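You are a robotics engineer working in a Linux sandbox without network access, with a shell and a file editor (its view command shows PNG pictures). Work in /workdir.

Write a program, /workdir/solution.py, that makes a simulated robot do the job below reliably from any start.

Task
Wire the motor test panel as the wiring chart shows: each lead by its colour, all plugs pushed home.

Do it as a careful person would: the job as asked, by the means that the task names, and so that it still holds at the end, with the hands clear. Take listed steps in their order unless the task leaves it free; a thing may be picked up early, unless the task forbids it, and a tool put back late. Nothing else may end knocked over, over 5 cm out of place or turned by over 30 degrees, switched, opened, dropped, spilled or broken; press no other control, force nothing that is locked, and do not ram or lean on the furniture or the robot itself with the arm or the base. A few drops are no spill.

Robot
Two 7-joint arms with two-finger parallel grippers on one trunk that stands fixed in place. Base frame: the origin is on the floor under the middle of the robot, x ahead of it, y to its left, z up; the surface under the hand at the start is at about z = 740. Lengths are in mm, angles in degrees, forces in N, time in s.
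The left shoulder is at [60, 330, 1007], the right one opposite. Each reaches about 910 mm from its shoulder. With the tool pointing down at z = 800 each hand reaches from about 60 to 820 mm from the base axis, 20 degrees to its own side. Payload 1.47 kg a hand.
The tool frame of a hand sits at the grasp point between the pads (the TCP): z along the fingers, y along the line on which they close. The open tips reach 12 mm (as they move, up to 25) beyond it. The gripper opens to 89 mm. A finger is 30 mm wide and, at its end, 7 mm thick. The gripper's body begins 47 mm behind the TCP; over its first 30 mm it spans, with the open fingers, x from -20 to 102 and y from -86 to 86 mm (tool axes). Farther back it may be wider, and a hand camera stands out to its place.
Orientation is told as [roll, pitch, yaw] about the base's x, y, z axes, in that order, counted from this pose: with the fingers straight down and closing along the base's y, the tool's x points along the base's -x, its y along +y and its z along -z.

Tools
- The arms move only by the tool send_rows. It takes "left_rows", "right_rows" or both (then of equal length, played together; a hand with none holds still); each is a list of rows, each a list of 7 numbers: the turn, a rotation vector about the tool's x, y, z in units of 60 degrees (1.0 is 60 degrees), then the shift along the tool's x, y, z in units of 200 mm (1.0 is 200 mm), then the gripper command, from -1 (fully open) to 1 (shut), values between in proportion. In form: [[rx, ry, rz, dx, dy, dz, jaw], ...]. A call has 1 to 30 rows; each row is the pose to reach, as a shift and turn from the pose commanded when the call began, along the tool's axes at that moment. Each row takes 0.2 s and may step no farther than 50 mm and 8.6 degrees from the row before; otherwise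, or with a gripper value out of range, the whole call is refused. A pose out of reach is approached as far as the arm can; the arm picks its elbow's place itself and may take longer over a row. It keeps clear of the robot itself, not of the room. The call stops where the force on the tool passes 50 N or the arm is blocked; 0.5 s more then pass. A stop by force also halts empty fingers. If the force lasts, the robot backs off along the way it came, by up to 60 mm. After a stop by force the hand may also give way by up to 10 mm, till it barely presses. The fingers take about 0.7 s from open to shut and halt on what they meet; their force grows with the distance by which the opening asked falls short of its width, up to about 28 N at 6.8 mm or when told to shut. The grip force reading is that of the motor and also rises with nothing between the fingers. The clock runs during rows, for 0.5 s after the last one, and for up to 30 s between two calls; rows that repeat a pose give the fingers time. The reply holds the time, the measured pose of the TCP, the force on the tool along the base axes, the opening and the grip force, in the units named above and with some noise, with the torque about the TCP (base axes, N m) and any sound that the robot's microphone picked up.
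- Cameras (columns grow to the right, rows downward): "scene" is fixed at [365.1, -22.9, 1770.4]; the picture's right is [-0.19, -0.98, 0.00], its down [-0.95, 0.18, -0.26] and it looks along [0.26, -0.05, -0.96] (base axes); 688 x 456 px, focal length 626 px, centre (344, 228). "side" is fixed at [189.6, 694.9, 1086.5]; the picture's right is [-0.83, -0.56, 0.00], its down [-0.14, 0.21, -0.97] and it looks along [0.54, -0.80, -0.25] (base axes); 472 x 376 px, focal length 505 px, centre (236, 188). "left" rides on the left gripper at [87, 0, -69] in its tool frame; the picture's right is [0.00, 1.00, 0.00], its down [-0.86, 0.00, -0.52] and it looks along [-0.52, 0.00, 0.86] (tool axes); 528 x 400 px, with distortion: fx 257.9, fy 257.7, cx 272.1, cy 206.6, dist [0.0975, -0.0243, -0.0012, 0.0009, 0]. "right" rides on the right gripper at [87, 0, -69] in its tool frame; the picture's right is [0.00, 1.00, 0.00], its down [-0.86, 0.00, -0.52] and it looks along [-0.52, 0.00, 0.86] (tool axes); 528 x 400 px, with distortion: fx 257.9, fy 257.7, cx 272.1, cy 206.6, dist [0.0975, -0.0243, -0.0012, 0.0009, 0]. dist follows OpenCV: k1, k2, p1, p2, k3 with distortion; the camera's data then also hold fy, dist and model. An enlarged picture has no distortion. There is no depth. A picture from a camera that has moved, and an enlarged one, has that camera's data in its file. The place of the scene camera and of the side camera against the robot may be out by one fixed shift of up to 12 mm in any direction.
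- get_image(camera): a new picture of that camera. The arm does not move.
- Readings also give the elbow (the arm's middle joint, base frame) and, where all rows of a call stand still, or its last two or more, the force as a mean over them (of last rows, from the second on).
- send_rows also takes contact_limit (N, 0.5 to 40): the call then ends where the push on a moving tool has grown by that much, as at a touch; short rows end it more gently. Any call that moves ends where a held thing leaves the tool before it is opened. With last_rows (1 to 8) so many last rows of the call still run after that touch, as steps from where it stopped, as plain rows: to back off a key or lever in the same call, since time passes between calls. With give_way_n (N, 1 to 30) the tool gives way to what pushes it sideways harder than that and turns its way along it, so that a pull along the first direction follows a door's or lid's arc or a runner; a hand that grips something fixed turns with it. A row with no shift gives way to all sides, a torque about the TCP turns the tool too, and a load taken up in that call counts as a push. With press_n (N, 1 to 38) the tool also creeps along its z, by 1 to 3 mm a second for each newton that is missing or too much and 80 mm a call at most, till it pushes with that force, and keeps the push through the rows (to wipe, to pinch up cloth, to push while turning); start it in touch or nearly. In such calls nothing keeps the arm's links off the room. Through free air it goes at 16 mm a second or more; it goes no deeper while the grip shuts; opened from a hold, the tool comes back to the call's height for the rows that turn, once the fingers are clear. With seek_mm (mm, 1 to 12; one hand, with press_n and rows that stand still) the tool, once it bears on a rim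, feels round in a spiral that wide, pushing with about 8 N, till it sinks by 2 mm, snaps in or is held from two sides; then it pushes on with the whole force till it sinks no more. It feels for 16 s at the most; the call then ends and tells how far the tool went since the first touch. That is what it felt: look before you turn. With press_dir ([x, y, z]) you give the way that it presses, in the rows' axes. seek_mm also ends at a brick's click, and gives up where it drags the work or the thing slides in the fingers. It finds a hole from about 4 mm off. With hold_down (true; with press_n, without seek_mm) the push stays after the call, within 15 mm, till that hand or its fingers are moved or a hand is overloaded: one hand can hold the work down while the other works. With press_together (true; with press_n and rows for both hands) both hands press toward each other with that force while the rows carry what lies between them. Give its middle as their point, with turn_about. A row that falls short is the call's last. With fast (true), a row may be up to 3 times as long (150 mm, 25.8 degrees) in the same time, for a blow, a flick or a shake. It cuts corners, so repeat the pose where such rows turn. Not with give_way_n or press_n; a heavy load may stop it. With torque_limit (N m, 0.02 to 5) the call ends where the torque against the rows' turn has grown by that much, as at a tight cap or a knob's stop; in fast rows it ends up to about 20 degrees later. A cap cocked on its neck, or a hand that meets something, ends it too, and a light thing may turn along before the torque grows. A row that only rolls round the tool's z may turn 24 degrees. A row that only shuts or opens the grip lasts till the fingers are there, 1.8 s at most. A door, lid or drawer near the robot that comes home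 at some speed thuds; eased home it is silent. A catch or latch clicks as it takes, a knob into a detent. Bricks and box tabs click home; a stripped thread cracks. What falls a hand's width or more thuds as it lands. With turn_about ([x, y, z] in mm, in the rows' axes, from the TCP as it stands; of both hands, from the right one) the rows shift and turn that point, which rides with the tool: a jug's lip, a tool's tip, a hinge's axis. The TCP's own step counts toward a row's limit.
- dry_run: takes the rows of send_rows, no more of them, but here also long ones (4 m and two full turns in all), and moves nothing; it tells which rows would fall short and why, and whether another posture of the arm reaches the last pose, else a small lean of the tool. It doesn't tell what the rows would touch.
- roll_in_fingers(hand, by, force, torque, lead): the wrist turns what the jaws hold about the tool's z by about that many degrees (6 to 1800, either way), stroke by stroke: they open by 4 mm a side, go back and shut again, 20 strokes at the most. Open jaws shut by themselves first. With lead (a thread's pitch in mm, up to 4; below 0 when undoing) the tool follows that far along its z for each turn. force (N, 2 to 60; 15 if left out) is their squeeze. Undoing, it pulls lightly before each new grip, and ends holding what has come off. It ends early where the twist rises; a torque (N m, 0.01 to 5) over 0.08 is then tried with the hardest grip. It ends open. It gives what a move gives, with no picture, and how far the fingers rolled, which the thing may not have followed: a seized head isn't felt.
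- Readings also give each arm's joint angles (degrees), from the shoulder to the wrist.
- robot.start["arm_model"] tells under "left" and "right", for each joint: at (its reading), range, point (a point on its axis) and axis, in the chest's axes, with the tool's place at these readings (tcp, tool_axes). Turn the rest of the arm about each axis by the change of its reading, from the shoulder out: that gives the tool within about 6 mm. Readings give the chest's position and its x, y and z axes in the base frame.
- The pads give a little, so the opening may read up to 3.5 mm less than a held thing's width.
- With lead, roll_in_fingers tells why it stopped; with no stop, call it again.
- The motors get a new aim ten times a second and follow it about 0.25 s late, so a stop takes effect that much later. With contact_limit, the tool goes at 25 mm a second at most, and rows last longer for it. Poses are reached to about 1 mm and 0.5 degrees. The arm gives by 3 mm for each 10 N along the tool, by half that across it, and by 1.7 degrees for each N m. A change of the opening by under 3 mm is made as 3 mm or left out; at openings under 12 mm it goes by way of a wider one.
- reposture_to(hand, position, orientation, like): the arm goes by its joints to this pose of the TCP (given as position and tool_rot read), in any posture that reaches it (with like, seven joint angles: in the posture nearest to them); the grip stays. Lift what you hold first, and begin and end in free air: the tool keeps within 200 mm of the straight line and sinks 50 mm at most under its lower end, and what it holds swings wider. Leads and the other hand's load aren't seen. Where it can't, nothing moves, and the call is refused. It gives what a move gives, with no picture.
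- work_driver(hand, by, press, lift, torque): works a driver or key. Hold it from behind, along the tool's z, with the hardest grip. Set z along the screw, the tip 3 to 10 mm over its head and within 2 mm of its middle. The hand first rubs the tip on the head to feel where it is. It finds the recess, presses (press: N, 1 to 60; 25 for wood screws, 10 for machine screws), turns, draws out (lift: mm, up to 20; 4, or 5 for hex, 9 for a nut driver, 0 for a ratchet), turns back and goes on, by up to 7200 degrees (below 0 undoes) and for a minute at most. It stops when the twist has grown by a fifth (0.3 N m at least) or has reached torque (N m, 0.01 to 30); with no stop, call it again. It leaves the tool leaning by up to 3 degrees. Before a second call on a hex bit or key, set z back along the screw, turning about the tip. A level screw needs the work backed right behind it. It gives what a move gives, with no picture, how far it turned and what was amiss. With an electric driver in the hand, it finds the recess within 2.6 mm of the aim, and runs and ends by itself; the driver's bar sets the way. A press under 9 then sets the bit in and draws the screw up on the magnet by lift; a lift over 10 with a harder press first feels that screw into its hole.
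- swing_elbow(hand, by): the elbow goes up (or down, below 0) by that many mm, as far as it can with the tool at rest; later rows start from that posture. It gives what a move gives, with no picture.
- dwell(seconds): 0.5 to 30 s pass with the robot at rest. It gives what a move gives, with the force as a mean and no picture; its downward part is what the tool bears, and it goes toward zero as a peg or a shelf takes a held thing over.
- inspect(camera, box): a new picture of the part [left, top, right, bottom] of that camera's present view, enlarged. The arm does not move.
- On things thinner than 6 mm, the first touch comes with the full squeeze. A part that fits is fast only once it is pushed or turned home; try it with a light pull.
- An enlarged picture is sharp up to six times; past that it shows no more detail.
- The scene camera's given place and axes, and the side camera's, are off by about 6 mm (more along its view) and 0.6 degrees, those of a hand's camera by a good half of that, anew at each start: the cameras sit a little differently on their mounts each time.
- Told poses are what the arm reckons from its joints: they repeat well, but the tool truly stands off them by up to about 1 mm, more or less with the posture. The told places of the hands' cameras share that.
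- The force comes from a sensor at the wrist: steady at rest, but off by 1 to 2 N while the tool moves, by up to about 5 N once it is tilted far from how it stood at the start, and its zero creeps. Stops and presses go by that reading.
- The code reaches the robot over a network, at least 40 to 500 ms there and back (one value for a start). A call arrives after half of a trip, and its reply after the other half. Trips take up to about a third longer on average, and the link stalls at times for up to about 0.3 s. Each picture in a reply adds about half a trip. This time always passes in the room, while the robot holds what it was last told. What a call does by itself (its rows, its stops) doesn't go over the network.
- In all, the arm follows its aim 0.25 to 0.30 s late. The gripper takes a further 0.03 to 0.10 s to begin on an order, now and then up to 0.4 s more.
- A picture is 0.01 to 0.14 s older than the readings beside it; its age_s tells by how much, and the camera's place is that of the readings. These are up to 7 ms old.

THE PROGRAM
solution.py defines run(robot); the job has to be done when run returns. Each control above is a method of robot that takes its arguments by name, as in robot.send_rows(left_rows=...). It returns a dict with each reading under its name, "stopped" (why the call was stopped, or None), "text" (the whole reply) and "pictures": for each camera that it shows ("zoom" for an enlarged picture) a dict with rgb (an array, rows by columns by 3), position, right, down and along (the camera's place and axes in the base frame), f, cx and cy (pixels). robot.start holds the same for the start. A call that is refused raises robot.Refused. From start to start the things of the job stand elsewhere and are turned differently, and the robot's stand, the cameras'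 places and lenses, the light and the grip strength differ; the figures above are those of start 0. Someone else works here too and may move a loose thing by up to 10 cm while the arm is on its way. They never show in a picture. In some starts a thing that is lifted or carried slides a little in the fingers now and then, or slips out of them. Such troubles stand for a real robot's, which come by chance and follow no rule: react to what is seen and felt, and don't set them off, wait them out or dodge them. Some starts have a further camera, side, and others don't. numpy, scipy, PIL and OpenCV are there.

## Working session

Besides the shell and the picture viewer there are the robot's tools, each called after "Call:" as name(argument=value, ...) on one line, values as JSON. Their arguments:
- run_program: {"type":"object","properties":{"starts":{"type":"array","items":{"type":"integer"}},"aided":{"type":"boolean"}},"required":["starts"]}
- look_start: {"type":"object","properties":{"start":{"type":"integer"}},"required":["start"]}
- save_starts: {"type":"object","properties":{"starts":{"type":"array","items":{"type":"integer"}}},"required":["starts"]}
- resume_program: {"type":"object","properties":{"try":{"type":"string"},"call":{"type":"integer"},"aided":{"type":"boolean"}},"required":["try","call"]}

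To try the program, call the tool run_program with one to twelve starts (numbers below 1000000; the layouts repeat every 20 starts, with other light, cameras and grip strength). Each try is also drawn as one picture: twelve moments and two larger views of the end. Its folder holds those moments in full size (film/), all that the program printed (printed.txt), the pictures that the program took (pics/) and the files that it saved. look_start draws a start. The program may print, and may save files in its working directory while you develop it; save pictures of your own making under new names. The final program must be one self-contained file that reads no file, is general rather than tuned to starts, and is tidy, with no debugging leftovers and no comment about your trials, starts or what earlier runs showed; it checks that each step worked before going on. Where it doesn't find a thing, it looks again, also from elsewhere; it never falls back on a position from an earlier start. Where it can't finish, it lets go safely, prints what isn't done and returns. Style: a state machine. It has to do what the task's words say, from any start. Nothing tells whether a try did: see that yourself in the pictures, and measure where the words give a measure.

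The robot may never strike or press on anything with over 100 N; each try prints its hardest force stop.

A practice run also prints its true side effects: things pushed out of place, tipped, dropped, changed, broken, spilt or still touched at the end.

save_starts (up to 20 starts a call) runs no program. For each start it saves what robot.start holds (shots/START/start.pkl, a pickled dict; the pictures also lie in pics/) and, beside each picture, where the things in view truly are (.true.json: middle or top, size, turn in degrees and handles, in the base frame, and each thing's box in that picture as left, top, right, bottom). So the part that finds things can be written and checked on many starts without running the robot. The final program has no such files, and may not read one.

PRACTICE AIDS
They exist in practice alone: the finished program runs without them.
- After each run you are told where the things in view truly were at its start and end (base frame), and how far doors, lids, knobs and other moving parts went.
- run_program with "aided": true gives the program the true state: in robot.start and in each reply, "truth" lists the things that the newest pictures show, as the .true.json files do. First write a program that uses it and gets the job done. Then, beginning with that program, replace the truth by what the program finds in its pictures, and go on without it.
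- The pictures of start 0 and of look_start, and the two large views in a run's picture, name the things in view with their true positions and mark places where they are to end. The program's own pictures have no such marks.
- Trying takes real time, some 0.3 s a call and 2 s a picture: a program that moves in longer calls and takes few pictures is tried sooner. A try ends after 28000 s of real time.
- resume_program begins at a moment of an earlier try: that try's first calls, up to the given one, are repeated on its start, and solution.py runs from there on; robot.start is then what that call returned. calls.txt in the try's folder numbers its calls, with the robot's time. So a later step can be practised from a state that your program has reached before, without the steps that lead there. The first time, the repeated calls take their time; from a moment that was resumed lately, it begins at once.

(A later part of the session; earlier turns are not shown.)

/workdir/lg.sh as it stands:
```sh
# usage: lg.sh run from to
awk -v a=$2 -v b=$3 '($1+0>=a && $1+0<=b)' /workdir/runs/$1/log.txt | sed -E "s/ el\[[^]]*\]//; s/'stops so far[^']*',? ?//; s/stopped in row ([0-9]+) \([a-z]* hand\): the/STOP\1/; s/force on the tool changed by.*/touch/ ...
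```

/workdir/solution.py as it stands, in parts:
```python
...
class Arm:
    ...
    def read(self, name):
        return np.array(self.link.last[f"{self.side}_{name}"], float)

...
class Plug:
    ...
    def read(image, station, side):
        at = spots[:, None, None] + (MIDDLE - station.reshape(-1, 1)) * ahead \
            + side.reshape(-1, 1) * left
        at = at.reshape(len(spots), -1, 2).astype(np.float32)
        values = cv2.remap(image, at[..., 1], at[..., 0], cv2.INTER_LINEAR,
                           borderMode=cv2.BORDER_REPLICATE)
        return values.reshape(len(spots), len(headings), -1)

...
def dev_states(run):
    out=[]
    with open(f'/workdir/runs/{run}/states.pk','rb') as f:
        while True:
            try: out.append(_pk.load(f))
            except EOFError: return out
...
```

```bash
cd /workdir && sed -n 1,400p src/h_job.py
```

```text
# ---------------------------------------------------------------- the job

class State(Enum):
    SURVEY = auto()
    LOOK_ROUND = auto()
    CHOOSE = auto()
    FIND = auto()
    PLAN = auto()
    TAKE = auto()
    LAY = auto()
    CARRY = auto()
    ENTER = auto()
    PUSH = auto()
    SEAT = auto()
    PULL = auto()
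    RELEASE = auto()
    PUT_BACK = auto()
    LET_GO = auto()
    CHECK = auto()
    RETAKE = auto()
    FINISH = auto()
    DONE = auto()


LOOKOUTS = [(-100, -250), (-100, 250), (-190, 0), (70, -330), (70, 330), (-10, 0),
            (-200, -380), (-200, 380)]
PROBES = [(0, 0), (2.6, 0), (-2.6, 0), (5.2, 0), (-5.2, 0), (1.3, 2), (-1.3, -2), (-1.3, 2),
          (1.3, -2), (3.9, 2), (-3.9, -2), (3.9, -2), (-3.9, 2)]
PANEL_SEEN, PLUG_SEEN = 0.3, 0.55
SHOULDER = BODY_END - PIN_END + 0.7  # the pads' height on a plug that is home
TRIES, ROUNDS = 8, 3  # how often a plug is tried in a row, and how many such rounds it gets
PRESSES, ERRANDS = 3, 80  # how often a seated plug is pressed again; the most errands in all


@dataclass(eq=False)
class Lead:
    """What is known of a lead, and how it has gone with it."""
    colour: str
    whereabouts: np.ndarray = None  # where a loose plug of it was last seen or expected
    tries: int = 0  # since a plug of it last went in
    snags: int = 0
    restarts: int = 0
    misses: list = field(default_factory=list)  # the places and grasps that failed


class Job:
    """The state machine: each state is a method that gives the next state."""

    def __init__(self, robot):
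        self.link = Link(robot)
        self.arms = [Arm(self.link, "left"), Arm(self.link, "right")]
        self.arms[0].other, self.arms[1].other = self.arms[::-1]
        self.eyes = {arm: Eye(arm) for arm in self.arms}
        self.random = np.random.default_rng(2)
        self.pictures = list(robot.start["pictures"].values())
        self.panel = self.room = None
        self.leads = [Lead(colour) for colour in WIRING]
        self.filled = set()  # the sockets with a plug in them
        self.unsure = set()  # those of them whose plug isn't known to be home
        self.presses = dict.fromkeys(SOCKETS, 0)
        self.errands, self.checked, self.doubt = 0, False, False
        self.overviews, self.plugs, self.targets = [], [], []
        self.lead = self.socket = self.arm = self.course = self.hold = self.way_back = None
        self.hole = self.hover = self.idle_force = self.body_grip = None
        self.pulls, self.restarting = 0, False

    def run(self, state=State.SURVEY):
        while state is not State.DONE:
            dev_state(self, state)  # DEV
            try:
                state = getattr(self, state.name.lower())()
            except Exception as fault:
                dev_fault()  # DEV
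                print(f"{state.name} failed: {fault!r}")
                state = self.after_fault(state)

    def after_fault(self, state):
        """The state that ends a failed one safely."""
        self.doubt = True
        if state is State.FINISH:
            return State.DONE
        if state in (State.SURVEY, State.LOOK_ROUND):
            return State.LOOK_ROUND
        if state in (State.CHOOSE, State.FIND, State.PLAN, State.CHECK, State.LET_GO):
            return State.CHOOSE
        return State.LET_GO

    # Helpers: what is known

    def settle_on(self, panel):
        self.panel, self.room = panel, Room(panel, sorted(self.filled))
        for arm in self.arms:
            arm.room, arm.chain.wall = self.room, panel.to_base([0, RIGHT_WALL, 0])[1]

    def mark(self, socket, filled, home=True):
        """Note whether a plug stands in a socket, and whether it is known to be home."""
        (self.filled.add if filled else self.filled.discard)(socket)
        (self.unsure.add if filled and not home else self.unsure.discard)(socket)
        self.settle_on(self.panel)

    def open_sockets(self, lead):
        return [name for name in WIRING[lead.colour] if name not in self.filled]

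    def anchor(self):
        """Where the cord of the present lead is held by its other plug, if that is in."""
        for name in WIRING[self.lead.colour]:
            if name in self.filled:
                return self.panel.socket(name) + UP * (PLUG_END - PIN_END)
        return None

    def miss(self):
        """Note that the planned grasp has failed on the plug where it lay."""
        if self.course:
            self.lead.misses.append((self.course.plug.middle, self.course.grasp))

    def grasps_for(self, plug):
        """The grasps that suit a plug and haven't failed on it where it lies."""
        failed = [(grasp.angle, grasp.station) for at, grasp in self.lead.misses
                  if np.linalg.norm(at - plug.middle) < 12]
        return [grasp for grasp in LEANING * (-30 < plug.pitch < 20) + FROM_ABOVE
                if (grasp.angle, grasp.station) not in failed]

    # Helpers: looking

    def use(self, arm):
        """Let one arm work while the other stands aside."""
        arm.other.park(self.room)
        self.arm = arm
        return self.eyes[arm]

    def arms_near(self, point):
        return self.arms if point[1] > 0 else self.arms[::-1]

    def wide_view(self, arm, spot, distance, **ways):
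        """A wide view of a spot by that arm's camera, or None."""
        eye = self.use(arm)
        if not arm.look_at(self.room, spot, distance, **ways):
            return None
        if arm.gap < 80:
            arm.set_gap(FULL_GAP)
        return eye.overview()

    def look_over(self, spot):
        """A wide view of the bench about a spot, or None."""
        for arm in self.arms_near(spot):
            view = self.wide_view(arm, spot, 345, slants=(0, 12, 25))
            if view:
                return view
        return None

    def look_twice(self, guess, roll):
        """Two enlarged pictures of a plug; between them the hand rolls about the plug's axis."""
        arm, eye = self.arm, self.eyes[self.arm]
        views = [eye.shoot(guess.surround(24))]
        p, R = arm.pose
        for share in (1, -1, 0.6, -0.6):
            spin = turn(share * roll * unit(guess.axis * [1, 1, 0]))
            place, axes = guess.middle + spin @ (p - guess.middle), spin @ R
            if self.room.ball_room(place[None], axes[None], arm.hand())[0] > 10 \
                    and len(arm.foresee([place], [axes])):
                arm.move(place, axes, contact_limit=5)
                views.append(eye.shoot(guess.surround(24)))
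                arm.move(p, R, contact_limit=5, rest=0)
                break
        return views

    def bedded(self, plug):
        return plug.bedded(self.panel.top_at(plug.at(PIN_END + 5)))

    def examine(self, guess):
        """A closer look at a spotted plug from where the arm stands."""
        guess = rest_on_panel(guess, self.panel)
        view = self.eyes[self.arm].shoot(guess.surround(22))
        if self.anchor() is None and self.room.distance(guess.at([0, MIDDLE, PLUG_END])).min() > 10:
            return self.bedded(fit_lying(guess, [view], 3, 3, 1))
        plug = fit_lying(guess, [view], 3, 10, 4)
        if plug.score < PLUG_SEEN - 0.12:
            return plug
        return self.bedded(fit_lying(plug, self.look_twice(plug, 14), 2, 14, 10))

    def loose_plugs(self, view):
        """The loose plugs of the present colour in a wide view."""
        plugs, wanted = [], len(self.open_sockets(self.lead))
        for guess in spot_plugs(view, self.lead.colour, self.panel.bench + BODY_R, 6):
            if len(plugs) == wanted or guess.score < 0.35:
                break
            plug = self.examine(guess)
            note(f"   spot {guess.score:.2f} fit {plug.score:.2f}", dev_plug(self, plug))  # DEV
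            if plug.score > PLUG_SEEN and \
                    all(np.linalg.norm(plug.middle - other.middle) > 8 for other in plugs):
                plugs.append(plug)
        return plugs

    # Helpers: holding and carrying

    def holding(self):
        return self.arm.jaw > 0.9 and 9.5 < self.arm.gap < 14.5

    def feel_ground(self, grasp, plug):
        """Touch the surface beside a plug with the pads; gives the plug, set to what was felt."""
        arm = self.arm
        p, R = grasp.pose(plug)
        corner = p + R @ REAR_CORNER
        top = max(self.panel.top_at(corner + side * R[:, 1]) for side in (-16, 16))
        if corner[2] - top < 10:
            touched = not arm.move(p - UP * (corner[2] - top + 3.5), R, step=1.2,
                                   contact_limit=3, rest=0)
            p, R = arm.pose
            felt = (p + R @ REAR_CORNER)[2] + 0.2
            note(f"   ground: touched {touched} off {felt - top:.1f} nominal {corner[2] - top:.1f}")  # DEV
            if touched and abs(felt - top) < 2.2:
                plug = plug.bedded(felt)
            if touched:
                arm.shift(UP * max(0.8, grasp.pose(plug)[0][2] - p[2]))
                return plug
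        arm.move(*grasp.pose(plug), step=1.2, contact_limit=3)
        return plug

    def grip(self, grasp, plug):
        """Go down on a plug from just above it, grip it and lift it; True if it is held."""
        arm = self.arm
        if grasp.leaning:
            plug = self.feel_ground(grasp, plug)
        elif not arm.move(*grasp.pose(plug), step=1.2, contact_limit=3, rest=0):
            arm.shift(UP * 0.5)
        short = arm.pose[0][2] - grasp.pose(plug)[0][2]
        note(f"   down: short {short:.1f} off {arm.pose[0] - grasp.pose(plug)[0]}")  # DEV
        if short > (4.5 if grasp.leaning else 3.3):
            return False
        arm.set_gap(0)
        self.hold = Hold.of(plug, *arm.pose)
        self.hold.tip[1] = self.hold.axis[1] = 0
        note("   gap", arm.gap)  # DEV
        return 10.3 < arm.gap < (12.9 if grasp.leaning else 14) \
            and arm.shift(UP * LIFT, step=5, contact_limit=self.snag_limit()) \
            and self.holding() and self.see_hold() > 0.35

    def see_hold(self):
        """Measure how the plug sits in the hand, if it is clearly seen; gives how clearly."""
        p, R = self.arm.pose
        guess = self.hold.plug(self.lead.colour, p, R)
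        view = self.eyes[self.arm].shoot(guess.surround(14))
        along, side = guess.axis, R[:, 1]
        across = np.cross(along, side)
        plug = fit_plug(guess, [view], [3 * along, side, 0.15 * across], [0.3 * side, across], 13)
        free = fit_plug(guess, [view], [5 * along, side, 3 * across], [9 * side, across], 13)
        h = Hold.of(free, p, R); note(f"   hold {plug.score:.2f} moved {(plug.tip - guess.tip) @ np.array([along, side, across]).T} free {free.score:.2f} {(free.tip - guess.tip) @ np.array([along, side, across]).T} a{np.degrees(np.arctan2(h.axis[0], h.axis[2])):.0f}", dev_plug(self, plug))  # DEV
        if free.score > max(plug.score + 0.08, 0.65):
            plug = free
        if plug.score > 0.6:
            self.hold = Hold.of(plug, p, R)
        return plug.score

    def snag_limit(self):
        """The pull on the cord at which a carry is given up."""
        return min(7 + 2 * self.lead.snags, 11)

    def travel(self, way):
        """Carry the plug along a way, feeling for snags; True if it gets to the end."""
        arm, k, span = self.arm, 1, 4
        self.way_back = way.part([0])
        while k < len(way.places):
            part = way.part(slice(k, k + span))
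            arm.line_up(self.room, part.places, part.axes, part.postures[-1])
            ahead = arm.foresee(part.places, part.axes)
            if len(ahead) == len(part.places) and np.abs(ahead[-1] - part.postures[-1]).max() < 0.5:
                free = arm.trace(part.places, part.axes, contact_limit=self.snag_limit())
            elif span > 1:
                note("   travel: shorter", k, span)  # DEV
                span //= 2
                continue
            else:
                note("   travel: by joints", k)  # DEV
                free = np.abs(part.postures[0] - arm.joints).max() < 0.9 \
                    and arm.repose(part.postures[0], part.places[0], part.axes[0])
            left = np.linalg.norm(part.places - arm.pose[0], axis=1)
            self.way_back = way.part(np.arange(k + left.argmin(), -1, -1))
            if not free or left[-1] > 10 or not self.holding():
                note("   travel stopped", k, len(way.places), self.link.last["stopped"], arm.force, left, arm.gap); dev_look(self)  # DEV
                return False
            k, span = k + span, min(2 * span, 4)
        return True

    def withdraw(self):
        """Draw the open hand back and up, sidling out from under cords that catch on it."""
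        arm = self.arm
        p, R = arm.pose
        goals = [p - 25 * R[:, 2], p - 70 * R[:, 2] + 75 * UP]
        if self.room.ball_room(np.array(goals), np.array([R, R]), body_balls(arm.gap)).min() < 3 \
                or len(arm.foresee(goals, [R, R])) < 2:
            goals = [p + 75 * UP]
        for goal in goals:
            for side in (0, 0, 20, -40, 60, -80):
                if side:
                    arm.shift(side * R[:, 1] - 15 * R[:, 2] * [1, 1, 0], step=5, contact_limit=4)
                if arm.move(goal, step=5, contact_limit=4) or not self.link.last["stopped"]:
                    break
                note("   withdraw snag", arm.force, arm.pose[0] - goal); dev_look(self)  # DEV

    # Helpers: at the socket

    def tip(self):
        p, R = self.arm.pose
        return p + R @ self.hold.tip

    def put_tip(self, target):
        for _ in range(3):
            self.arm.shift(target - self.tip(), step=4)
            if np.linalg.norm(target - self.tip()) < 0.45:
                break

    def pressing(self):
        """The force on the hand since it last stood free."""
        if self.link.last["stopped"]:
            self.arm.shift(np.zeros(3))
        return self.arm.force - self.idle_force

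    def unload(self):
        """Ease off till the hand hardly presses any more."""
        for _ in range(5):
            force = self.pressing()
            if force[2] < 3:
                break
            self.arm.shift([*0.3 * force[:2], min(0.5 * force[2], 8)], step=6)

    def aim(self):
        """Measure plug and socket from one place, and stand the plug upright over the hole."""
        arm = self.arm
        self.see_hold()
        empty = [name for name in SOCKETS if name not in self.filled
                 and np.linalg.norm(SOCKETS[name] - SOCKETS[self.socket]) < 125]
        frame = np.array([self.panel.socket(name) for name in empty])[:, None] \
            + 16 * level(np.arange(0.0, 360.0, 90.0))
        self.hole, count = sight_socket(self.eyes[arm].shoot(frame), self.panel, self.socket, empty)
        note(f"   hole from {count}: {self.hole - self.panel.socket(self.socket)}")  # DEV
        R = self.hold.turned(arm.pose[1], -UP)
        return arm.move(self.hole + UP * 10 - R @ self.hold.tip, R, step=5, contact_limit=7)

    def feel_collar(self):
        """Find how high the pin stands over the socket by touching the collar beside the hole."""
        arm, heights = self.arm, []
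        for side in np.outer([4.5, -4.5], arm.pose[1][:, 1]):
            arm.shift(self.hole + side + UP * 8 - self.tip(), step=4)
            touched = not arm.shift(-UP * 16, step=1.1, contact_limit=2.5)
            height = self.tip()[2] - self.hole[2]
            note(f"   collar: touched {touched} at {height:.1f} abs {self.tip()[2]:.1f} F {arm.force}")  # DEV
            arm.shift(UP * (3 - min(height, 0)))
            if touched and abs(height) < 2:
                heights = [height]
                break
            heights += [height] * touched
        if heights:
            height = min(heights)  # a cord on the collar makes it seem higher
            self.hole[2] += np.clip(height, -1, 1)
            self.hold.tip += self.hold.axis * (height - np.clip(height, -1, 1))

    def stir(self, radius):
        """Sweep the pin round just over the collar, to push cords off it."""
        arm = self.arm
        self.put_tip(self.hole + UP * 1.0)
        p, R = arm.pose
        steps = np.arange(1, 28)
        ways = level(heading_of(R[:, 1]) + 30.0 * steps)
        radii = np.interp(steps, [0, 1, 14], [0, 3, radius])
        balls = np.vstack([finger_balls(HELD_GAP), body_balls(HELD_GAP), self.hold.balls()[1:]])
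        for _ in range(12):
            places = p + ways * radii[:, None]
            radii[self.room.ball_room(places, np.tile(R, (27, 1, 1)), balls) < 1.5] *= 0.85
        free = arm.trace([*places, p], [R] * 28, contact_limit=5)
        note(f"   stir free {free} radii {radii[-12:].min():.0f}..{radii.max():.0f}")  # DEV

    def probe(self, offset):
        """Try the pin at an offset from the aim; True if it goes into the hole."""
        arm = self.arm
        self.put_tip(self.hole + offset + UP * 2)
        self.idle_force = arm.force
        arm.shift(-UP * 5, step=1.25, contact_limit=4)
        for _ in range(8):
            force, sunk = self.pressing(), self.hole[2] - self.tip()[2]
            note(f"   probe {offset @ unit(arm.pose[1][:, 0] * [1, 1, 0]):.1f} {offset @ arm.pose[1][:, 1]:.1f}: at {self.tip() - self.hole} F {force}")  # DEV
            if sunk > 4.6:
                return True
            spare = (13 if sunk > 2.2 else 7) - force[2]
            if spare < 0:
                break
            arm.shift([*0.3 * force[:2], -np.clip(0.7 * spare + 1, 1, 3)], step=4)
        self.eyes[arm].shoot(self.hole + 14 * np.vstack([np.eye(3), -np.eye(3)]))  # DEV
        self.unload()
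        arm.shift(UP * (self.hole[2] + 2 - self.tip()[2]))
        return False

    def proud(self):
        """How far the pads stand above the shoulder of a plug that is home."""
        p, R = self.arm.pose
        return (p + R @ FRONT_CORNER)[2] - self.hole[2] - SHOULDER

    # States

    def survey(self):
        """Find the panel, and with it how the hand cameras sit."""
```

```bash
cd /workdir && sed -n 400,760p src/h_job.py; cat src/dev.py
```

```text
        """Find the panel, and with it how the hand cameras sit."""
        panel, match = find_panel([View(picture) for picture in self.pictures])
        if match < PANEL_SEEN:
            return State.LOOK_ROUND
        self.settle_on(panel)
        sightings = []
        corners = panel.to_base([[x, y, 0] for x in (-70, 70) for y in (-135, 135)])
        for arm in self.arms:
            eye = self.use(arm)
            for distance, headings, slants in ((310, (60, 90, 120), (0, 10, 25)),
                                               (225, (150, 180, 210), (50, 40)),
                                               (270, (-120, -90, -60), (0, 10, 25)),
                                               (270, (0, 30, -30), (-25, -15))):
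                if arm.look_at(self.room, panel.origin, distance,
                               arm.sign * np.array(headings), slants):
                    view = eye.shoot(corners)
                    found = find_collars(view, panel, SOCKETS, 20)
                    sightings += [(view, found)] * (len(found) > 3)
        if any(sum(view.side == arm.side for view, _ in sightings) < 2 for arm in self.arms):
            return State.LOOK_ROUND
        panel, mounts, misfit = adjust(panel, sightings)
        note("   panel", panel.pose, mounts, round(misfit, 2), [len(s[1]) for s in sightings])  # DEV
        if misfit > 1:
            return State.LOOK_ROUND
        self.settle_on(panel)
        for arm in self.arms:
            arm.mount = mounts[arm.side]
        views = [self.look_over(panel.to_base([*spot, BENCH_TOP])) for spot in LOOKOUTS[:2]]
        for lead in self.leads:
            plugs = [plug for view in views if view
                     for plug in spot_plugs(view, lead.colour, panel.bench + BODY_R, 1)
                     if plug.score > 0.45]
            if plugs:
                lead.whereabouts = max(plugs, key=lambda plug: plug.score).at(PLUG_END)
        return State.CHOOSE

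    def look_round(self):
        """Move the hands a little, and take new pictures to find the panel in."""
        self.errands += 1
        if self.errands > 4:
            return State.FINISH
        for arm in self.arms:
            arm.shift([-15, 25 * arm.sign, 25], -20 * arm.sign * UP, contact_limit=6)
        self.pictures = [self.link.robot.get_image(camera=name)["pictures"][name]
                         for name in self.link.robot.start["pictures"]]
        return State.SURVEY

    def choose(self):
        """Pick the next errand: check the panel, press a plug home, or go on with a lead."""
        self.errands += 1
        self.course, self.restarting = None, False
        leads = [lead for lead in self.leads
                 if self.open_sockets(lead) and lead.tries < TRIES * ROUNDS]
        pressable = [name for name in sorted(self.unsure) if self.presses[name] < PRESSES]
        if self.errands > ERRANDS:
            return State.FINISH
        if not self.checked and (self.doubt or "pop" in self.link.heard or not leads + pressable):
            return State.CHECK
        if pressable:
            self.socket = pressable[0]
            self.presses[self.socket] += 1
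            self.lead = next(lead for lead in self.leads if self.socket in WIRING[lead.colour])
            return State.RETAKE
        if not leads:
            return State.FINISH
        self.lead = lead = min(leads, key=lambda lead: (
            lead.tries // TRIES, len(self.open_sockets(lead)), lead is not self.lead))
        lead.tries += 1
        if self.anchor() is not None and lead.tries > 5 * (lead.restarts + 1):
            self.socket = next(name for name in WIRING[lead.colour] if name in self.filled)
            self.restarting, lead.restarts = True, lead.restarts + 1
            return State.RETAKE
        return State.FIND

    def find(self):
        """Look for the lead's loose plugs, first where one was last seen."""
        spots = [self.panel.to_base([x, y, BENCH_TOP]) for x, y in LOOKOUTS]
        last = self.lead.whereabouts
        if last is not None:
            spots.sort(key=lambda spot: np.linalg.norm(spot - last))
            spots.insert(self.lead.tries % 3 == 0, np.array([*last[:2], self.panel.bench]))
        self.overviews = []
        for spot in spots:
            view = self.look_over(spot)
            self.overviews += [view] if view else []
            self.plugs = self.loose_plugs(view) if view else []
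            if self.plugs:
                return State.PLAN
        note("   not found"); dev_look(self)  # DEV
        self.lead.tries += 2
        self.doubt = True
        return State.CHOOSE

    def targets_for(self, plug):
        """The ways to go on with the lead from that plug, best first."""
        lead, anchor = self.lead, self.anchor()
        targets = [Target(name, anchor, cost=0 if anchor is not None else 12 - 6 * lead.snags)
                   for name in self.open_sockets(lead)]
        if anchor is None:
            targets += hoist_targets(self.arms, self.room, plug, clutter_map(self.overviews))
        for target in targets:
            target.cost += self.random.uniform(0, 2 * len(lead.misses))
        return sorted(targets, key=lambda target: target.cost)

    def plan(self):
        """Choose a plug, an arm and a grasp: straight to a socket, or to a better place."""
        self.targets = self.targets_for(self.plugs[0])
        self.course = plan_plug(self.arms, self.room, self.plugs, self.targets,
                                clutter_map(self.overviews), self.grasps_for)
        if not self.course:
            note("   no plan"); dev_look(self)  # DEV
            self.lead.tries += 1
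            return State.CHOOSE
        self.targets.sort(key=lambda target: target is not self.course.target)
        self.lead.whereabouts = self.course.plug.at(PLUG_END)
        c = self.course; note("   plan", c.arm.side, c.grasp, f"cost {c.way.cost:.1f} ({c.target.cost:.1f})", c.plug.middle, round(heading_of(c.plug.axis)), "->", c.place and ("LAY", c.place.middle, round(heading_of(c.place.axis))), c.target.socket, c.target.landing and (c.target.landing.middle, round(heading_of(c.target.landing.axis))))  # DEV
        return State.TAKE

    def take(self):
        """Go over the plug, look again, go down on it, grip it and lift it."""
        course = self.course
        arm, grasp, way = course.arm, course.grasp, course.way
        self.use(arm)
        arm.set_gap(grasp.gap)
        if not arm.reach(self.room, way.postures[0], way.places[0], way.axes[0]):
            note("   no route")  # DEV
            self.miss()
            arm.park(self.room)
            return State.CHOOSE
        seen = fit_lying(course.plug, self.look_twice(course.plug, 22), 3, 9, 5)
        plug = self.bedded(seen)
        note(f"   refit {plug.score:.2f} moved {plug.middle - course.plug.middle} pitch {course.plug.pitch:.0f} {plug.pitch:.0f} bed {plug.middle[2] - seen.middle[2]:.1f} views {len(plug.views)}", dev_plug(self, plug))  # DEV
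        if plug.score < PLUG_SEEN - 0.1:
            if self.lead.tries > 1:
                self.miss()
            return State.CHOOSE
        if np.linalg.norm(plug.tip - course.plug.tip) > 15 or plug.axis @ course.plug.axis < 0.98 \
                or not grasp.fits(self.room, plug):
            self.lead.tries += 1
            self.plugs = [plug]
            return State.PLAN if self.lead.tries % TRIES else State.CHOOSE
        p, R = grasp.pose(plug)
        self.checked = False
        if arm.move(p + UP * LIFT, R, contact_limit=5, rest=0) \
                and arm.move(p + UP * 7, R, contact_limit=4, step=4) and self.grip(grasp, plug):
            return State.LAY if course.place else State.CARRY
        dev_look(self)  # DEV
        self.miss()
        return State.LET_GO

    def lay(self):
        """Lay the held plug at the chosen place, with its cord trailing."""
        arm, course = self.arm, self.course
        if not self.travel(course.way):
            return State.PUT_BACK
        p, R = laying_pose(course.grasp, self.hold, course.place)
        arm.move(p + UP * 7, R, step=5, contact_limit=5)
        return State.LET_GO

    def carry(self):
        """Swing the held plug upright and bring it over a socket."""
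        arm = self.arm
        for target in self.targets:
            way = best_carry(arm, self.room, self.hold, *arm.pose, arm.joints[None], np.zeros(1),
                             target.goals(self.room, self.hold).within_reach(arm))
            note("   carry", way and f"cost {way.cost:.1f} to heading {heading_of(way.axes[-1][:, 0]):.0f} top {way.places[:, 2].max():.0f}")  # DEV
            if way:
                break
        else:
            self.miss()
            return State.LET_GO
        if not self.travel(way):
            return State.PUT_BACK
        if target.landing:
            self.lead.whereabouts = landed(target.landing).middle
        self.socket, self.hover, self.pulls = target.socket, arm.pose[0], 0
        return State.ENTER

    def enter(self):
        """Feel the pin into the hole: where aimed, else at points round about."""
        arm = self.arm
        if self.aim():
            self.feel_collar()
            self.stir(11 + 9 * self.pulls)
            ways = np.array([unit(arm.pose[1][:, 0] * [1, 1, 0]), arm.pose[1][:, 1]])
            for offset in PROBES @ ways:
                if self.holding() and self.probe(offset):
                    return State.PUSH
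        note("   enter failed", arm.force, self.link.last["stopped"]); dev_look(self)  # DEV
        self.doubt |= not self.holding()
        arm.move(self.hover, step=5, contact_limit=7)
        return State.PUT_BACK

    def push(self):
        """Push the plug most of the way in, yielding sideways so that the pin doesn't jam."""
        for _ in range(25):
            force, depth = self.pressing(), self.hole[2] - self.tip()[2]
            if force[2] > 19 or depth > STARTED:
                break
            self.arm.shift([*0.35 * force[:2], -3])
        note(f"   push {depth:.1f} F {force}")  # DEV
        self.unload()
        return State.SEAT

    def seat(self):
        """Take the plug by its neck and press on its shoulder, then see that it stays down."""
        arm = self.arm
        p, R = arm.pose
        self.body_grip = p - self.tip() * UP
        neck = self.tip() + UP * (BODY_END + 4.5)
        arm.set_gap(RELEASE_GAP)
        arm.move(neck - R @ FRONT_CORNER, step=5)
        for _ in range(4):
            arm.set_gap(0)
            note(f"   neck gap {arm.gap} at {self.proud():.1f} F {self.pressing()}")  # DEV
            if 4.5 < arm.gap < 10 or arm.gap < 2:
                break
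            step = 4 if arm.gap > 10 else -3.5
            arm.set_gap(RELEASE_GAP)
            arm.shift(UP * step)
        if not 2 < arm.gap < 10:
            dev_look(self)  # DEV
            self.doubt = True
            return State.LET_GO
        lowest = self.proud()
        for _ in range(30):
            force, proud = self.pressing(), self.proud()
            if force[2] > (25 if proud < 1.2 else 36) or not -4 < proud < lowest + 3:
                break
            lowest = min(lowest, proud)
            arm.shift([*0.35 * force[:2], -3.5 if force[2] < 22 else -2.2], step=2)
        self.unload()
        note(f"   seat: pressed {proud:.1f} F {force} eased {self.proud():.1f} gap {arm.gap}")  # DEV
        if self.proud() > 1.8 and self.pulls < 3:
            self.eyes[arm].shoot(self.hole + 22 * np.vstack([np.eye(3), -np.eye(3)]))  # DEV
            self.body_grip += UP * (self.hole[2] - PIN_END + min(self.proud(), 8))
            return State.PULL
        self.mark(self.socket, True, home=force[2] > 20 and abs(self.proud() + 0.5) < 2.3)
        return State.RELEASE

    def pull(self):
        """Draw the plug out again: to clear its socket once more, or to lay its lead anew."""
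        arm = self.arm
        self.pulls += 1
        self.mark(self.socket, False)
        arm.set_gap(RELEASE_GAP)
        arm.move(self.body_grip, step=4, contact_limit=5)
        arm.set_gap(0)
        for _ in range(30):
            force = self.pressing()
            note(f"   pull {self.tip()[2] - self.hole[2]:.1f} F {force} gap {arm.gap}")  # DEV
            if self.tip()[2] > self.hole[2] + 12 or not self.holding():
                break
            arm.shift([*0.35 * force[:2], 3.5])
        self.link.heard = ""
        if not self.holding():
            arm.set_gap(RELEASE_GAP)
            arm.move(self.body_grip, step=4, contact_limit=5)
            return State.SEAT
        arm.move(self.hover, step=5, contact_limit=7)
        if not self.restarting:
            return State.ENTER
        self.restarting, self.lead.snags, self.lead.misses = False, 0, []
        self.targets = self.targets_for(self.hold.plug(self.lead.colour, *arm.pose))
        return State.CARRY

    def release(self):
        """Let go of the seated plug and draw back."""
        self.lead.tries, self.lead.misses = 0, []
        self.arm.set_gap(RELEASE_GAP)
        self.withdraw()
        self.link.robot.get_image(camera="scene")  # DEV
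        note("   released", dev_plug(self, Plug(self.lead.colour, self.hole - UP * PIN_END, -UP)))  # DEV
        return State.CHOOSE

    def put_back(self):
        """Carry the plug back the way it came."""
        self.miss()
        self.lead.snags += bool(self.link.last["stopped"])
        if self.holding() and self.way_back:
            self.travel(self.way_back)
        return State.LET_GO

    def let_go(self):
        """Set down whatever the hand holds, open it and draw back."""
        arm = self.arm
        if self.holding():
            drop = self.tip()[2] - self.panel.bench - BODY_R
            if drop < 12 or arm.shift(-UP * (drop - 7), step=4, contact_limit=3):
                arm.shift(-UP * (self.tip()[2] - self.panel.bench - 3), step=1.5, contact_limit=2.5)
            note("   let go", dev_plug(self, self.hold.plug(self.lead.colour, *arm.pose)))  # DEV
        self.lead.whereabouts = arm.pose[0]
        arm.set_gap(OPEN_GAP)
        self.withdraw()
        return State.CHOOSE

    def check(self):
        """Look at every socket from several sides: is its plug there, and is it home?"""
        popped = "pop" in self.link.heard
        self.checked, self.doubt, self.link.heard = True, False, ""
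        views = [self.wide_view(arm, self.panel.origin + UP * 10, 260,
                                headings=arm.sign * np.array(headings), slants=slants)
                 for arm in (self.arm, self.arm.other)
                 for headings, slants in (((150, 165), (55, 45)), ((95, 110, 125), (50, 40)))]
        views = [view for view in views if view]
        for lead in self.leads if len(views) > 1 else ():
            for name in WIRING[lead.colour]:
                proud, match = fit_standing(views, self.panel.socket(name), lead.colour)
                felt_home = name in self.filled - self.unsure
                there = match + 0.07 * (felt_home and not popped) \
                    > (0.39 if lead.colour == "black" else 0.24)
                note(f"   check {lead.colour} {name} was {name in self.filled} proud {proud} match {match:.2f}", dev_plug(self, Plug(lead.colour, self.panel.socket(name) - UP * PIN_END, -UP)))  # DEV
                self.mark(name, there, home=felt_home and (proud < 2.4 or self.presses[name] > 1))
        return State.CHOOSE

    def retake(self):
        """Bring the open fingers round a plug that stands in its socket."""
        room = Room(self.panel, sorted(self.filled - {self.socket}))
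        self.hole, self.way_back, self.pulls = self.panel.socket(self.socket), None, 0
        tip = self.hole + UP * (3 - PIN_END)
        for grasp in LEANING[:3]:
            self.hold = grasp.usual_hold()
            goals = Target(self.socket).goals(room, self.hold)
            beside = tip - goals.axes @ self.hold.tip - 50 * goals.axes[..., 2] + 55 * UP
            costs = goals.costs + self.random.uniform(0, self.presses[self.socket], len(beside))
            for arm in self.arms_near(self.hole) if len(beside) else ():
                self.use(arm)
                arm.set_gap(RELEASE_GAP)
                if arm.go(self.room, beside, goals.axes, costs):
                    self.checked, self.idle_force, R = False, arm.force, arm.pose[1]
                    self.body_grip = tip - R @ self.hold.tip
                    self.hover = self.body_grip + UP * (HOVER + 30)
                    if arm.move(self.body_grip - 30 * R[:, 2], step=5, contact_limit=5) \
                            and arm.move(self.body_grip, step=3, contact_limit=5):
                        return State.PULL if self.restarting else State.SEAT
                    note("   retake blocked", arm.force); dev_look(self)  # DEV
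                    self.withdraw()
                    return State.CHOOSE
        note("   no retake")  # DEV
        return State.CHOOSE

    def finish(self):
        """Say what isn't done, and take the hands clear."""
        for lead in self.leads:
            for name in WIRING[lead.colour]:
                if name not in self.filled:
                    print(f"Not done: the {lead.colour} lead is not plugged into {name}.")
                elif name in self.unsure:
                    print(f"Not done: the {lead.colour} plug in {name} may not be home.")
        for arm in self.arms if self.room else ():
            arm.park(self.room)
        dev_final(self)  # DEV
        return State.DONE


def run(robot):
    return dev_run(robot)  # DEV
    Job(robot).run()


# ======== DEV ========
import pickle as _pk, time as _tm
np.set_printoptions(precision=1, suppress=True, linewidth=200)
class Spy:
    """Logs calls, keeps pictures (as jpg-free png are in pics/) with readings and truth."""
    def __init__(s, robot):
        s._r=robot; s.start=dict(robot.start); s.Refused=robot.Refused; s.last=robot.start; s.n=0; s.shots=[]; s.tag=''; s.log=open('log.txt','w'); s.t0=_tm.time(); s.truth=None
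    def __getattr__(s, name):
        def f(**k):
            try: r=getattr(s._r,name)(**k)
            except s._r.Refused as e:
                s.log.write(f'   REFUSED {name} {e}\n'); s.log.flush(); note('   REFUSED',name,str(e)[:200]); raise
            s.n+=1
            if 'truth' in r: s.truth=r['truth']
            if name in('inspect','get_image'):
                pic=dict(list(r['pictures'].values())[0]); rgb=pic.pop('rgb')
                pic['png']=cv2.imencode('.jpg',rgb[:,:,::-1],[1,97])[1].tobytes()
                pic.update(n=s.n,tag=s.tag,cam=k['camera'],read={a:b for a,b in s.last.items() if a not in('pictures','truth','text','arm_model')},truth=r.get('truth'),extra=dict(SPY_EXTRA))
                with open('shots.pk','ab') as o: _pk.dump(pic,o)
                s.log.write(f'{s.n} {name} {k} [{s.tag}]\n')
                if name=='get_image' and 'left_position' not in r: r={**s.last,**r}
            else:
                s.last=r
                h=k.get('hand') or ('left' if 'left_rows' in k else 'right')
                ex=[x[:110] for x in r['text'].split('\n') if not x.startswith(('left_','right_','time','chest','left joints','right joints'))]
                o={a:b for a,b in k.items() if a not in('left_rows','right_rows','hand','position','orientation','like')}
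                lk=' like_err %.0f'%np.abs(np.array(k['like'])-r[h+'_joint angles']).max() if 'like' in k else ''
                for x in ex:
                    if x.startswith('heard') or 'passed its limit' in x or 'leant' in x or 'blocked' in x: note('      *',s.n,x)
                s.log.write(f"{s.n} t={r['time']} {name[:4]} {h[0]} {r[h+'_position']} {r[h+'_tool_rot']} F{np.array(r.get(h+'_mean force',r[h+'_ft_force']))} g{r[h+'_finger_gap']} q{np.round(r[h+'_joint angles']).astype(int)} el{np.round(r[h+'_elbow']).astype(int)}{lk} {o or ''} {ex or ''}\n")
            s.log.flush()
            return r
        return f
SPY_EXTRA={}
def note(*w):
    with open('notes.txt','a') as o: print(*w,file=o)
def dev_look(job):
    r=job.link.robot
    r.get_image(camera='scene')
    if job.arm: r.get_image(camera=job.arm.side)
    if 'side' in r.start['pictures']: r.get_image(camera='side')
def dev_final(job):
    job.link.robot.get_image(camera='scene')
    for c,ns in WIRING.items():
        for n in ns: note('   final',c,n,dev_plug(job,Plug(c,job.panel.socket(n)-UP*PIN_END,-UP)))
def dev_fault():
    import traceback; note('   err',traceback.format_exc())

def dev_plug(job,p):
    T=job.link.robot.truth
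    s=f'at {p.at(26.5)} h{heading_of(p.axis):.0f} p{np.degrees(np.arcsin(p.axis[2])):.0f}'
    T=[t for t in T or [] if t['name']==p.colour+' plug']
    if not T: return s
    t=min(T,key=lambda t:np.linalg.norm(p.at(26.5)-t['centre']))
    return s+f" err {p.at(26.5)-t['centre']} tilt {t.get('tilt')}"


class _P(_pk.Pickler):
    def persistent_id(s,o):
        if isinstance(o,type) and globals().get(o.__name__) is o and o.__module__==Job.__module__: return o.__name__
        if isinstance(o,Spy): return 'SPY'
        if isinstance(o,np.ndarray) and o.dtype==np.uint8 and o.ndim==3: return 'PIC'
class _U(_pk.Unpickler):
    def persistent_load(s,n): return s.spy if n=='SPY' else None if n=='PIC' else globals()[n]
def dev_state(job,state):
    import io
    spy=job.link.robot; spy.tag=state.name
    note(f"-- {job.link.last['time']:.0f}s #{spy.n} {state.name} {job.lead and job.lead.colour} [{_tm.time()-spy.t0:.0f}]")
    b=io.BytesIO(); _P(b).dump(job)
    with open('states.pk','ab') as o: _pk.dump((spy.n,state.name,b.getvalue()),o)
    if spy.n>DEV_LIMIT: raise SystemExit('too many calls')
def dev_states(run):
    out=[]
    with open(f'/workdir/runs/{run}/states.pk','rb') as f:
        while True:
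            try: out.append(_pk.load(f))
            except EOFError: return out
def dev_load(blob,spy):
    import io
    u=_U(io.BytesIO(blob)); u.spy=spy; job=u.load(); job.overviews=[]; return job
DEV_LIMIT=1500
def dev_run(robot):
    spy=Spy(robot)
    try:
        if 'arm_model' in robot.start: return Job(spy).run()
        run,n,name=open('/workdir/resume.txt').read().split()
        blob=[b for k,s,b in dev_states(run) if k==int(n) and s==name][0]
        job=dev_load(blob,spy); spy.n=int(n); spy.last=job.link.last
        job.run(State[name])
    except SystemExit as e: print(e)
```

```bash
cd /workdir && cat k6.py; cat story.py; ls runs | tail; sh lg.sh 019_start0 575 600 260
```

```text
import sys,re,types
src=open('runs/018_start7/solution.py').read()
m=types.ModuleType('sol'); sys.modules['sol']=m; exec(src,m.__dict__); globals().update({k:v for k,v in m.__dict__.items() if not k.startswith('__')})
blob=[b for k,s,b in dev_states('018_start7') if k==690 and s=='CARRY'][0]
job=dev_load(blob,None); arm=job.arm
print(np.degrees(arm.chain.low),np.degrees(arm.chain.high))
way=best_carry(arm,job.room,job.hold,*arm.pose,arm.joints[None],np.zeros(1),job.course.target.goals(job.room,job.hold))
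for k in range(0,14): print(k,way.places[k],np.degrees(way.postures[k]),arm.arm_room(job.room,way.postures[k]),arm.chain.forward(way.postures[k])[2][0,3])
q=np.radians([40,44,-57,79,26,92,146])
print('free run')
for k in range(5,9):
    q,r=arm.chain.solve(way.places[k],way.axes[k],q,5); print(k,np.degrees(q),r,arm.arm_room(job.room,q),arm.chain.forward(q)[2][0,3])
q=np.radians([71.6, -8.0, -60.8, 108.4, -7.7, 73.7, 159.3]); print(arm.arm_room(job.room,q),arm.chain.forward(q)[2][0,3])
import sys,re
# compact story of a run
for run in sys.argv[1:]:
    print('=====',run); out=[]
    for l in open(f'/workdir/runs/{run}/notes.txt'):
        l=l.rstrip()
        if l.startswith('--'):
            m=re.match(r'-- (\d+)s #(\d+) (\w+) (\w+)',l); st=m[3]
            if st in('FIND',): out.append(f'\n#{m[2]} {m[4]}:')
            elif st in('PULL','PUT_BACK','LET_GO','LAY','CHECK','RETAKE','LOOK_ROUND','FINISH'): out.append(f'{st}#{m[2]}')
        elif l.startswith('   plan'):
            m=re.match(r"   plan (\w)\w+ Grasp\(angle=(\d+), station=([\d.]+), flipped=(\w)\w+, gap=([\d.]+).*?cost ([\d.]+) \(([\d.]+)\) \[(.*?)\] (\S+) -> (.*)",l)
            p=[round(float(x)) for x in m[8].split()]
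            rest=re.sub(r'array\(\[ *([-\d]+)\.\d* *, *([-\d]+)\.\d* *,[^\]]*\]\)',r'\1,\2',m[10]).replace('None','').strip()
            out.append(f"{m[1]} a{m[2]}{'/'+m[3] if m[2]=='90' else ''}{'f' if m[4]=='T' else ''} c{m[6]}({m[7]}) {p} h{m[9]} {rest};")
        elif l.startswith('   refit'):
            w=l.split()
            pp=re.search(r'pitch (\S+) (\S+)',l)
            if float(w[1])<0.6: out.append(f"refit {w[1]};")
            if pp and abs(float(pp[2]))>3: out.append(f"p{pp[1]}/{pp[2]}")
            if 'views 1' in l: out.append('mono')
        elif l.startswith('   down'):
            if float(l.split()[2])>1.5: out.append('short '+l.split()[2])
        elif l.startswith('   gap'):
            if not 11<float(l.split()[1])<12.3: out.append(l.strip())
        elif l.startswith('   hold'):
            if float(l.split()[1])<0.5: out.append('hold '+l.split()[1])
        elif l.startswith('   probe'):
            t='p('+','.join('%.0f'%(round(float(x.rstrip(':')))+0) for x in l.split()[1:3])+')'
            if t!='p(0,0)' and t not in out[-1:]: out.append(t)
        elif l.startswith('   seat'): out.append('seat '+re.search(r'eased (\S+)',l)[1])
        elif l.startswith('   released'): out.append('OK '+re.search(r'err \[.*?(\S+) *\]',l)[1])
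        elif l.startswith('   spot'):
            if float(l.split()[3])<0.55: out.append('x')
        elif l.startswith('      *'):
            if ('snap' not in l or 'pop' in l) and 'stops so far' not in l: out.append('*'+l[8:60]+'*')
        elif l.startswith('   collar'):
            if 'False' in l or abs(float(l.split()[4]))>2: out.append('collar '+l.split()[4])
        elif l.startswith('   stir'):
            if 'False' in l: out.append('stirstop')
        elif l.startswith('   check'):
            w=l.split()
            if w[5]=='False' or float(w[7])>2.3 or float(w[9])<0.33: out.append('('+' '.join(w[2:4]+w[5:10:2])+')')
        elif l.startswith('   final'):
            e=re.search(r'err \[(.*?)\]',l); e=[float(x) for x in e[1].split()] if e else [99]
            if max(map(abs,e))>2: out.append('\nFINAL '+' '.join(l.split()[1:4])+str(e))
        elif l.startswith(('   travel','   withdraw','   no ','   carry None','   enter','   REF','   err','   not','   retake')): out.append('['+l.strip()[:75]+']')
    print(' '.join(out))
018_start13
018_start2
018_start3
018_start4
018_start5
018_start7
018_start9
019_start0
019_start4
019_start7
575 t=1066.2 send l [685.4, 52.9, 844.3] [0.6, -57.0, -60.7] F[-2. 2.6 23.5] g6.8 q[ 0 56 7 79 -100 -40 -122] 
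576 t=1067.8 send l [685.2, 53.3, 844.4] [0.8, -57.3, -61.0] F[-1. 1.6 25.4] g6.8 q[ 0 56 7 79 -99 -40 -123] 
577 t=1069.3 send l [684.9, 53.4, 844.3] [0.9, -57.6, -61.0] F[-0.3 1.1 27.6] g6.8 q[ 0 56 8 80 -98 -40 -124] 
578 t=1070.9 send l [684.8, 53.5, 844.2] [1.0, -57.7, -61.1] F[-0.8 1.5 30.1] g6.8 q[ -1 56 8 80 -98 -40 -124] 
579 t=1072.5 send l [684.7, 53.5, 843.1] [1.0, -57.8, -61.2] F[-0.9 0.8 31.2] g7.2 q[ -1 56 8 80 -98 -40 -124] 
580 t=1074.0 send l [685.2, 52.7, 839.8] [1.2, -57.9, -61.2] F[ 3.2 -1.5 29. ] g8.0 q[ -1 56 8 80 -97 -40 -126] 
581 t=1075.5 send l [685.4, 52.5, 839.8] [0.7, -57.3, -60.7] F[ 3.9 -2.2 19.6] g8.0 q[ 0 56 8 80 -98 -40 -124] 
582 t=1077.1 send l [685.4, 52.4, 840.0] [0.3, -56.7, -60.3] F[ 5.5 -3.3 10.2] g8.0 q[ 0 56 7 79 -99 -40 -122] 
583 t=1078.4 send l [685.5, 52.3, 840.1] [-0.2, -56.2, -59.9] F[ 3.7 -2.6 5.3] g7.5 q[ 1 56 6 78 -100 -40 -120] 
584 t=1079.8 send l [685.6, 52.3, 840.2] [-0.4, -55.8, -59.7] F[ 2.7 -1.6 2.3] g7.5 q[ 1 56 6 78 -101 -40 -119] 
585 t=1081.1 send l [684.8, 53.6, 838.2] [-0.4, -55.9, -59.7] F[1.6 0. 0.7] g22.5 q[ 1 56 6 78 -101 -40 -120] 
586 t=1083.3 send l [674.3, 71.0, 852.0] [-0.4, -55.8, -59.7] F[0.9 0.1 0.1] g22.5 q[ -1 52 6 84 -100 -41 -122] {cl: 4} 
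587 t=1088.9 send l [656.5, 104.7, 952.6] [-0.4, -55.8, -59.7] F[ 0.8 0.1 -0.6] g22.5 q[ -1 39 1 86 -108 -48 -108] {cl: 4} 
588 get_image 'scene'} [RELEASE]
589 t=1091.2 repo l [661.1, 77.2, 1138.1] [-61.8, -32.5, 52.2] F[ 1.5 -0.1 -0.5] g22.5 q[ 39 5 -26 113 -62 -10 -65] like_err 2 
590 t=1093.9 repo l [466.1, 98.3, 981.5] [0.2, 30.9, 120.1] F[ 0.7 -0.1 -0.6] g22.5 q[ 81 -28 -55 142 -10 29 -28] like_err 2 
591 t=1096.3 send l [465.9, 97.3, 980.5] [0.2, 30.9, 120.2] F[ 0.8 -0.1 -0.6] g88.8 q[ 81 -28 -55 142 -10 29 -28] 
592 inspect 'left', 'box': [0, 0, 285, 216]} [FIND]
593 inspect 'left', 'box': [243, 0, 528, 216]} [FIND]
594 inspect 'left', 'box': [0, 184, 285, 400]} [FIND]
595 inspect 'left', 'box': [243, 184, 528, 400]} [FIND]
596 inspect 'left', 'box': [216, 204, 304, 271]} [FIND]
597 inspect 'left', 'box': [242, 184, 330, 251]} [FIND]
598 t=1104.4 repo l [425.1, 249.6, 1042.3] [0.0, 18.4, 125.3] F[ 1. -0.2 -0.3] g88.8 q[ 43 -37 -31 137 -7 61 -36] like_err 2 
599 t=1106.1 repo l [300.1, 360.3, 1097.5] [0.0, 0.1, 134.9] F[ 0.8 -0.1 -0.2] g88.8 q[ 8 -46 -9 133 -6 93 -43] like_err 0 
600 t=1107.6 send r [300.5, -360.1, 1097.0] [0.0, 0.0, -135.1] F[0. 0.8 0. ] g25.5 q[ 10 -47 -10 132 -7 94 -42] 
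```

```bash
cd /workdir && grep -n -B8 -A6 "enter failed" runs/019_start0/notes.txt | cut -c1-220; cat > k7.py <<'E'
import sys,re,types
run=sys.argv[1]
src=open(f'runs/{run}/solution.py').read()
m=types.ModuleType('sol'); sys.modules['sol']=m; exec(src,m.__dict__); globals().update({k:v for k,v in m.__dict__.items() if not k.startswith('__')})
print([(k,s) for k,s,b in dev_states(run) if s in('ENTER','PUT_BACK','CARRY')])
E
python3 k7.py 019_start0
```

```text
224-   down: short -0.1 off [-0.7 -0.4 -0.1]
225-   gap 11.5
226-   hold 0.77 moved [-0.5  0.  -0.1] free 0.79 [-0.4  0.6 -1.1] a55 at [457.5  73.3 791.3] h157 p0 err [0.5 0.3 0.3] tilt 90
227--- 1130s #613 CARRY yellow [1705]
228-   carry cost 4.8 to heading -137 top 1190
229--- 1175s #622 ENTER yellow [1792]
230-   hold 0.83 moved [-0.   0.8  0. ] free 0.83 [-0.   0.8  0.2] a54 at [ 590.4 -100.   884.5] h119 p-89 err [-0.6  1.   0.5] tilt 1
231-   hole from 1: [-0.5  1.   0.3]
232:   enter failed [-3.   2.2 -1.1] None
233--- 1178s #628 PUT_BACK yellow [1797]
234--- 1223s #638 LET_GO yellow [1885]
235-   let go at [457.3  73.2 746. ] h156 p0 err [1.3 0.2 0. ] tilt 90
236--- 1238s #643 CHOOSE yellow [1900]
237--- 1238s #643 FIND yellow [1900]
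238-   spot 0.77 fit 0.82 at [422.  133.6 745.7] h161 p0 err [ 1.   0.6 -0.3] tilt 90Traceback (most recent call last):
  File "/workdir/k7.py", line 5, in <module>
    print([(k,s) for k,s,b in dev_states(run) if s in('ENTER','PUT_BACK','CARRY')])
                              ~~~~~~~~~~^^^^^
  File "<string>", line 2275, in dev_states
FileNotFoundError: [Errno 2] No such file or directory: '/workdir/runs/<function run at 0x7f278a0198a0>/states.pk'
```

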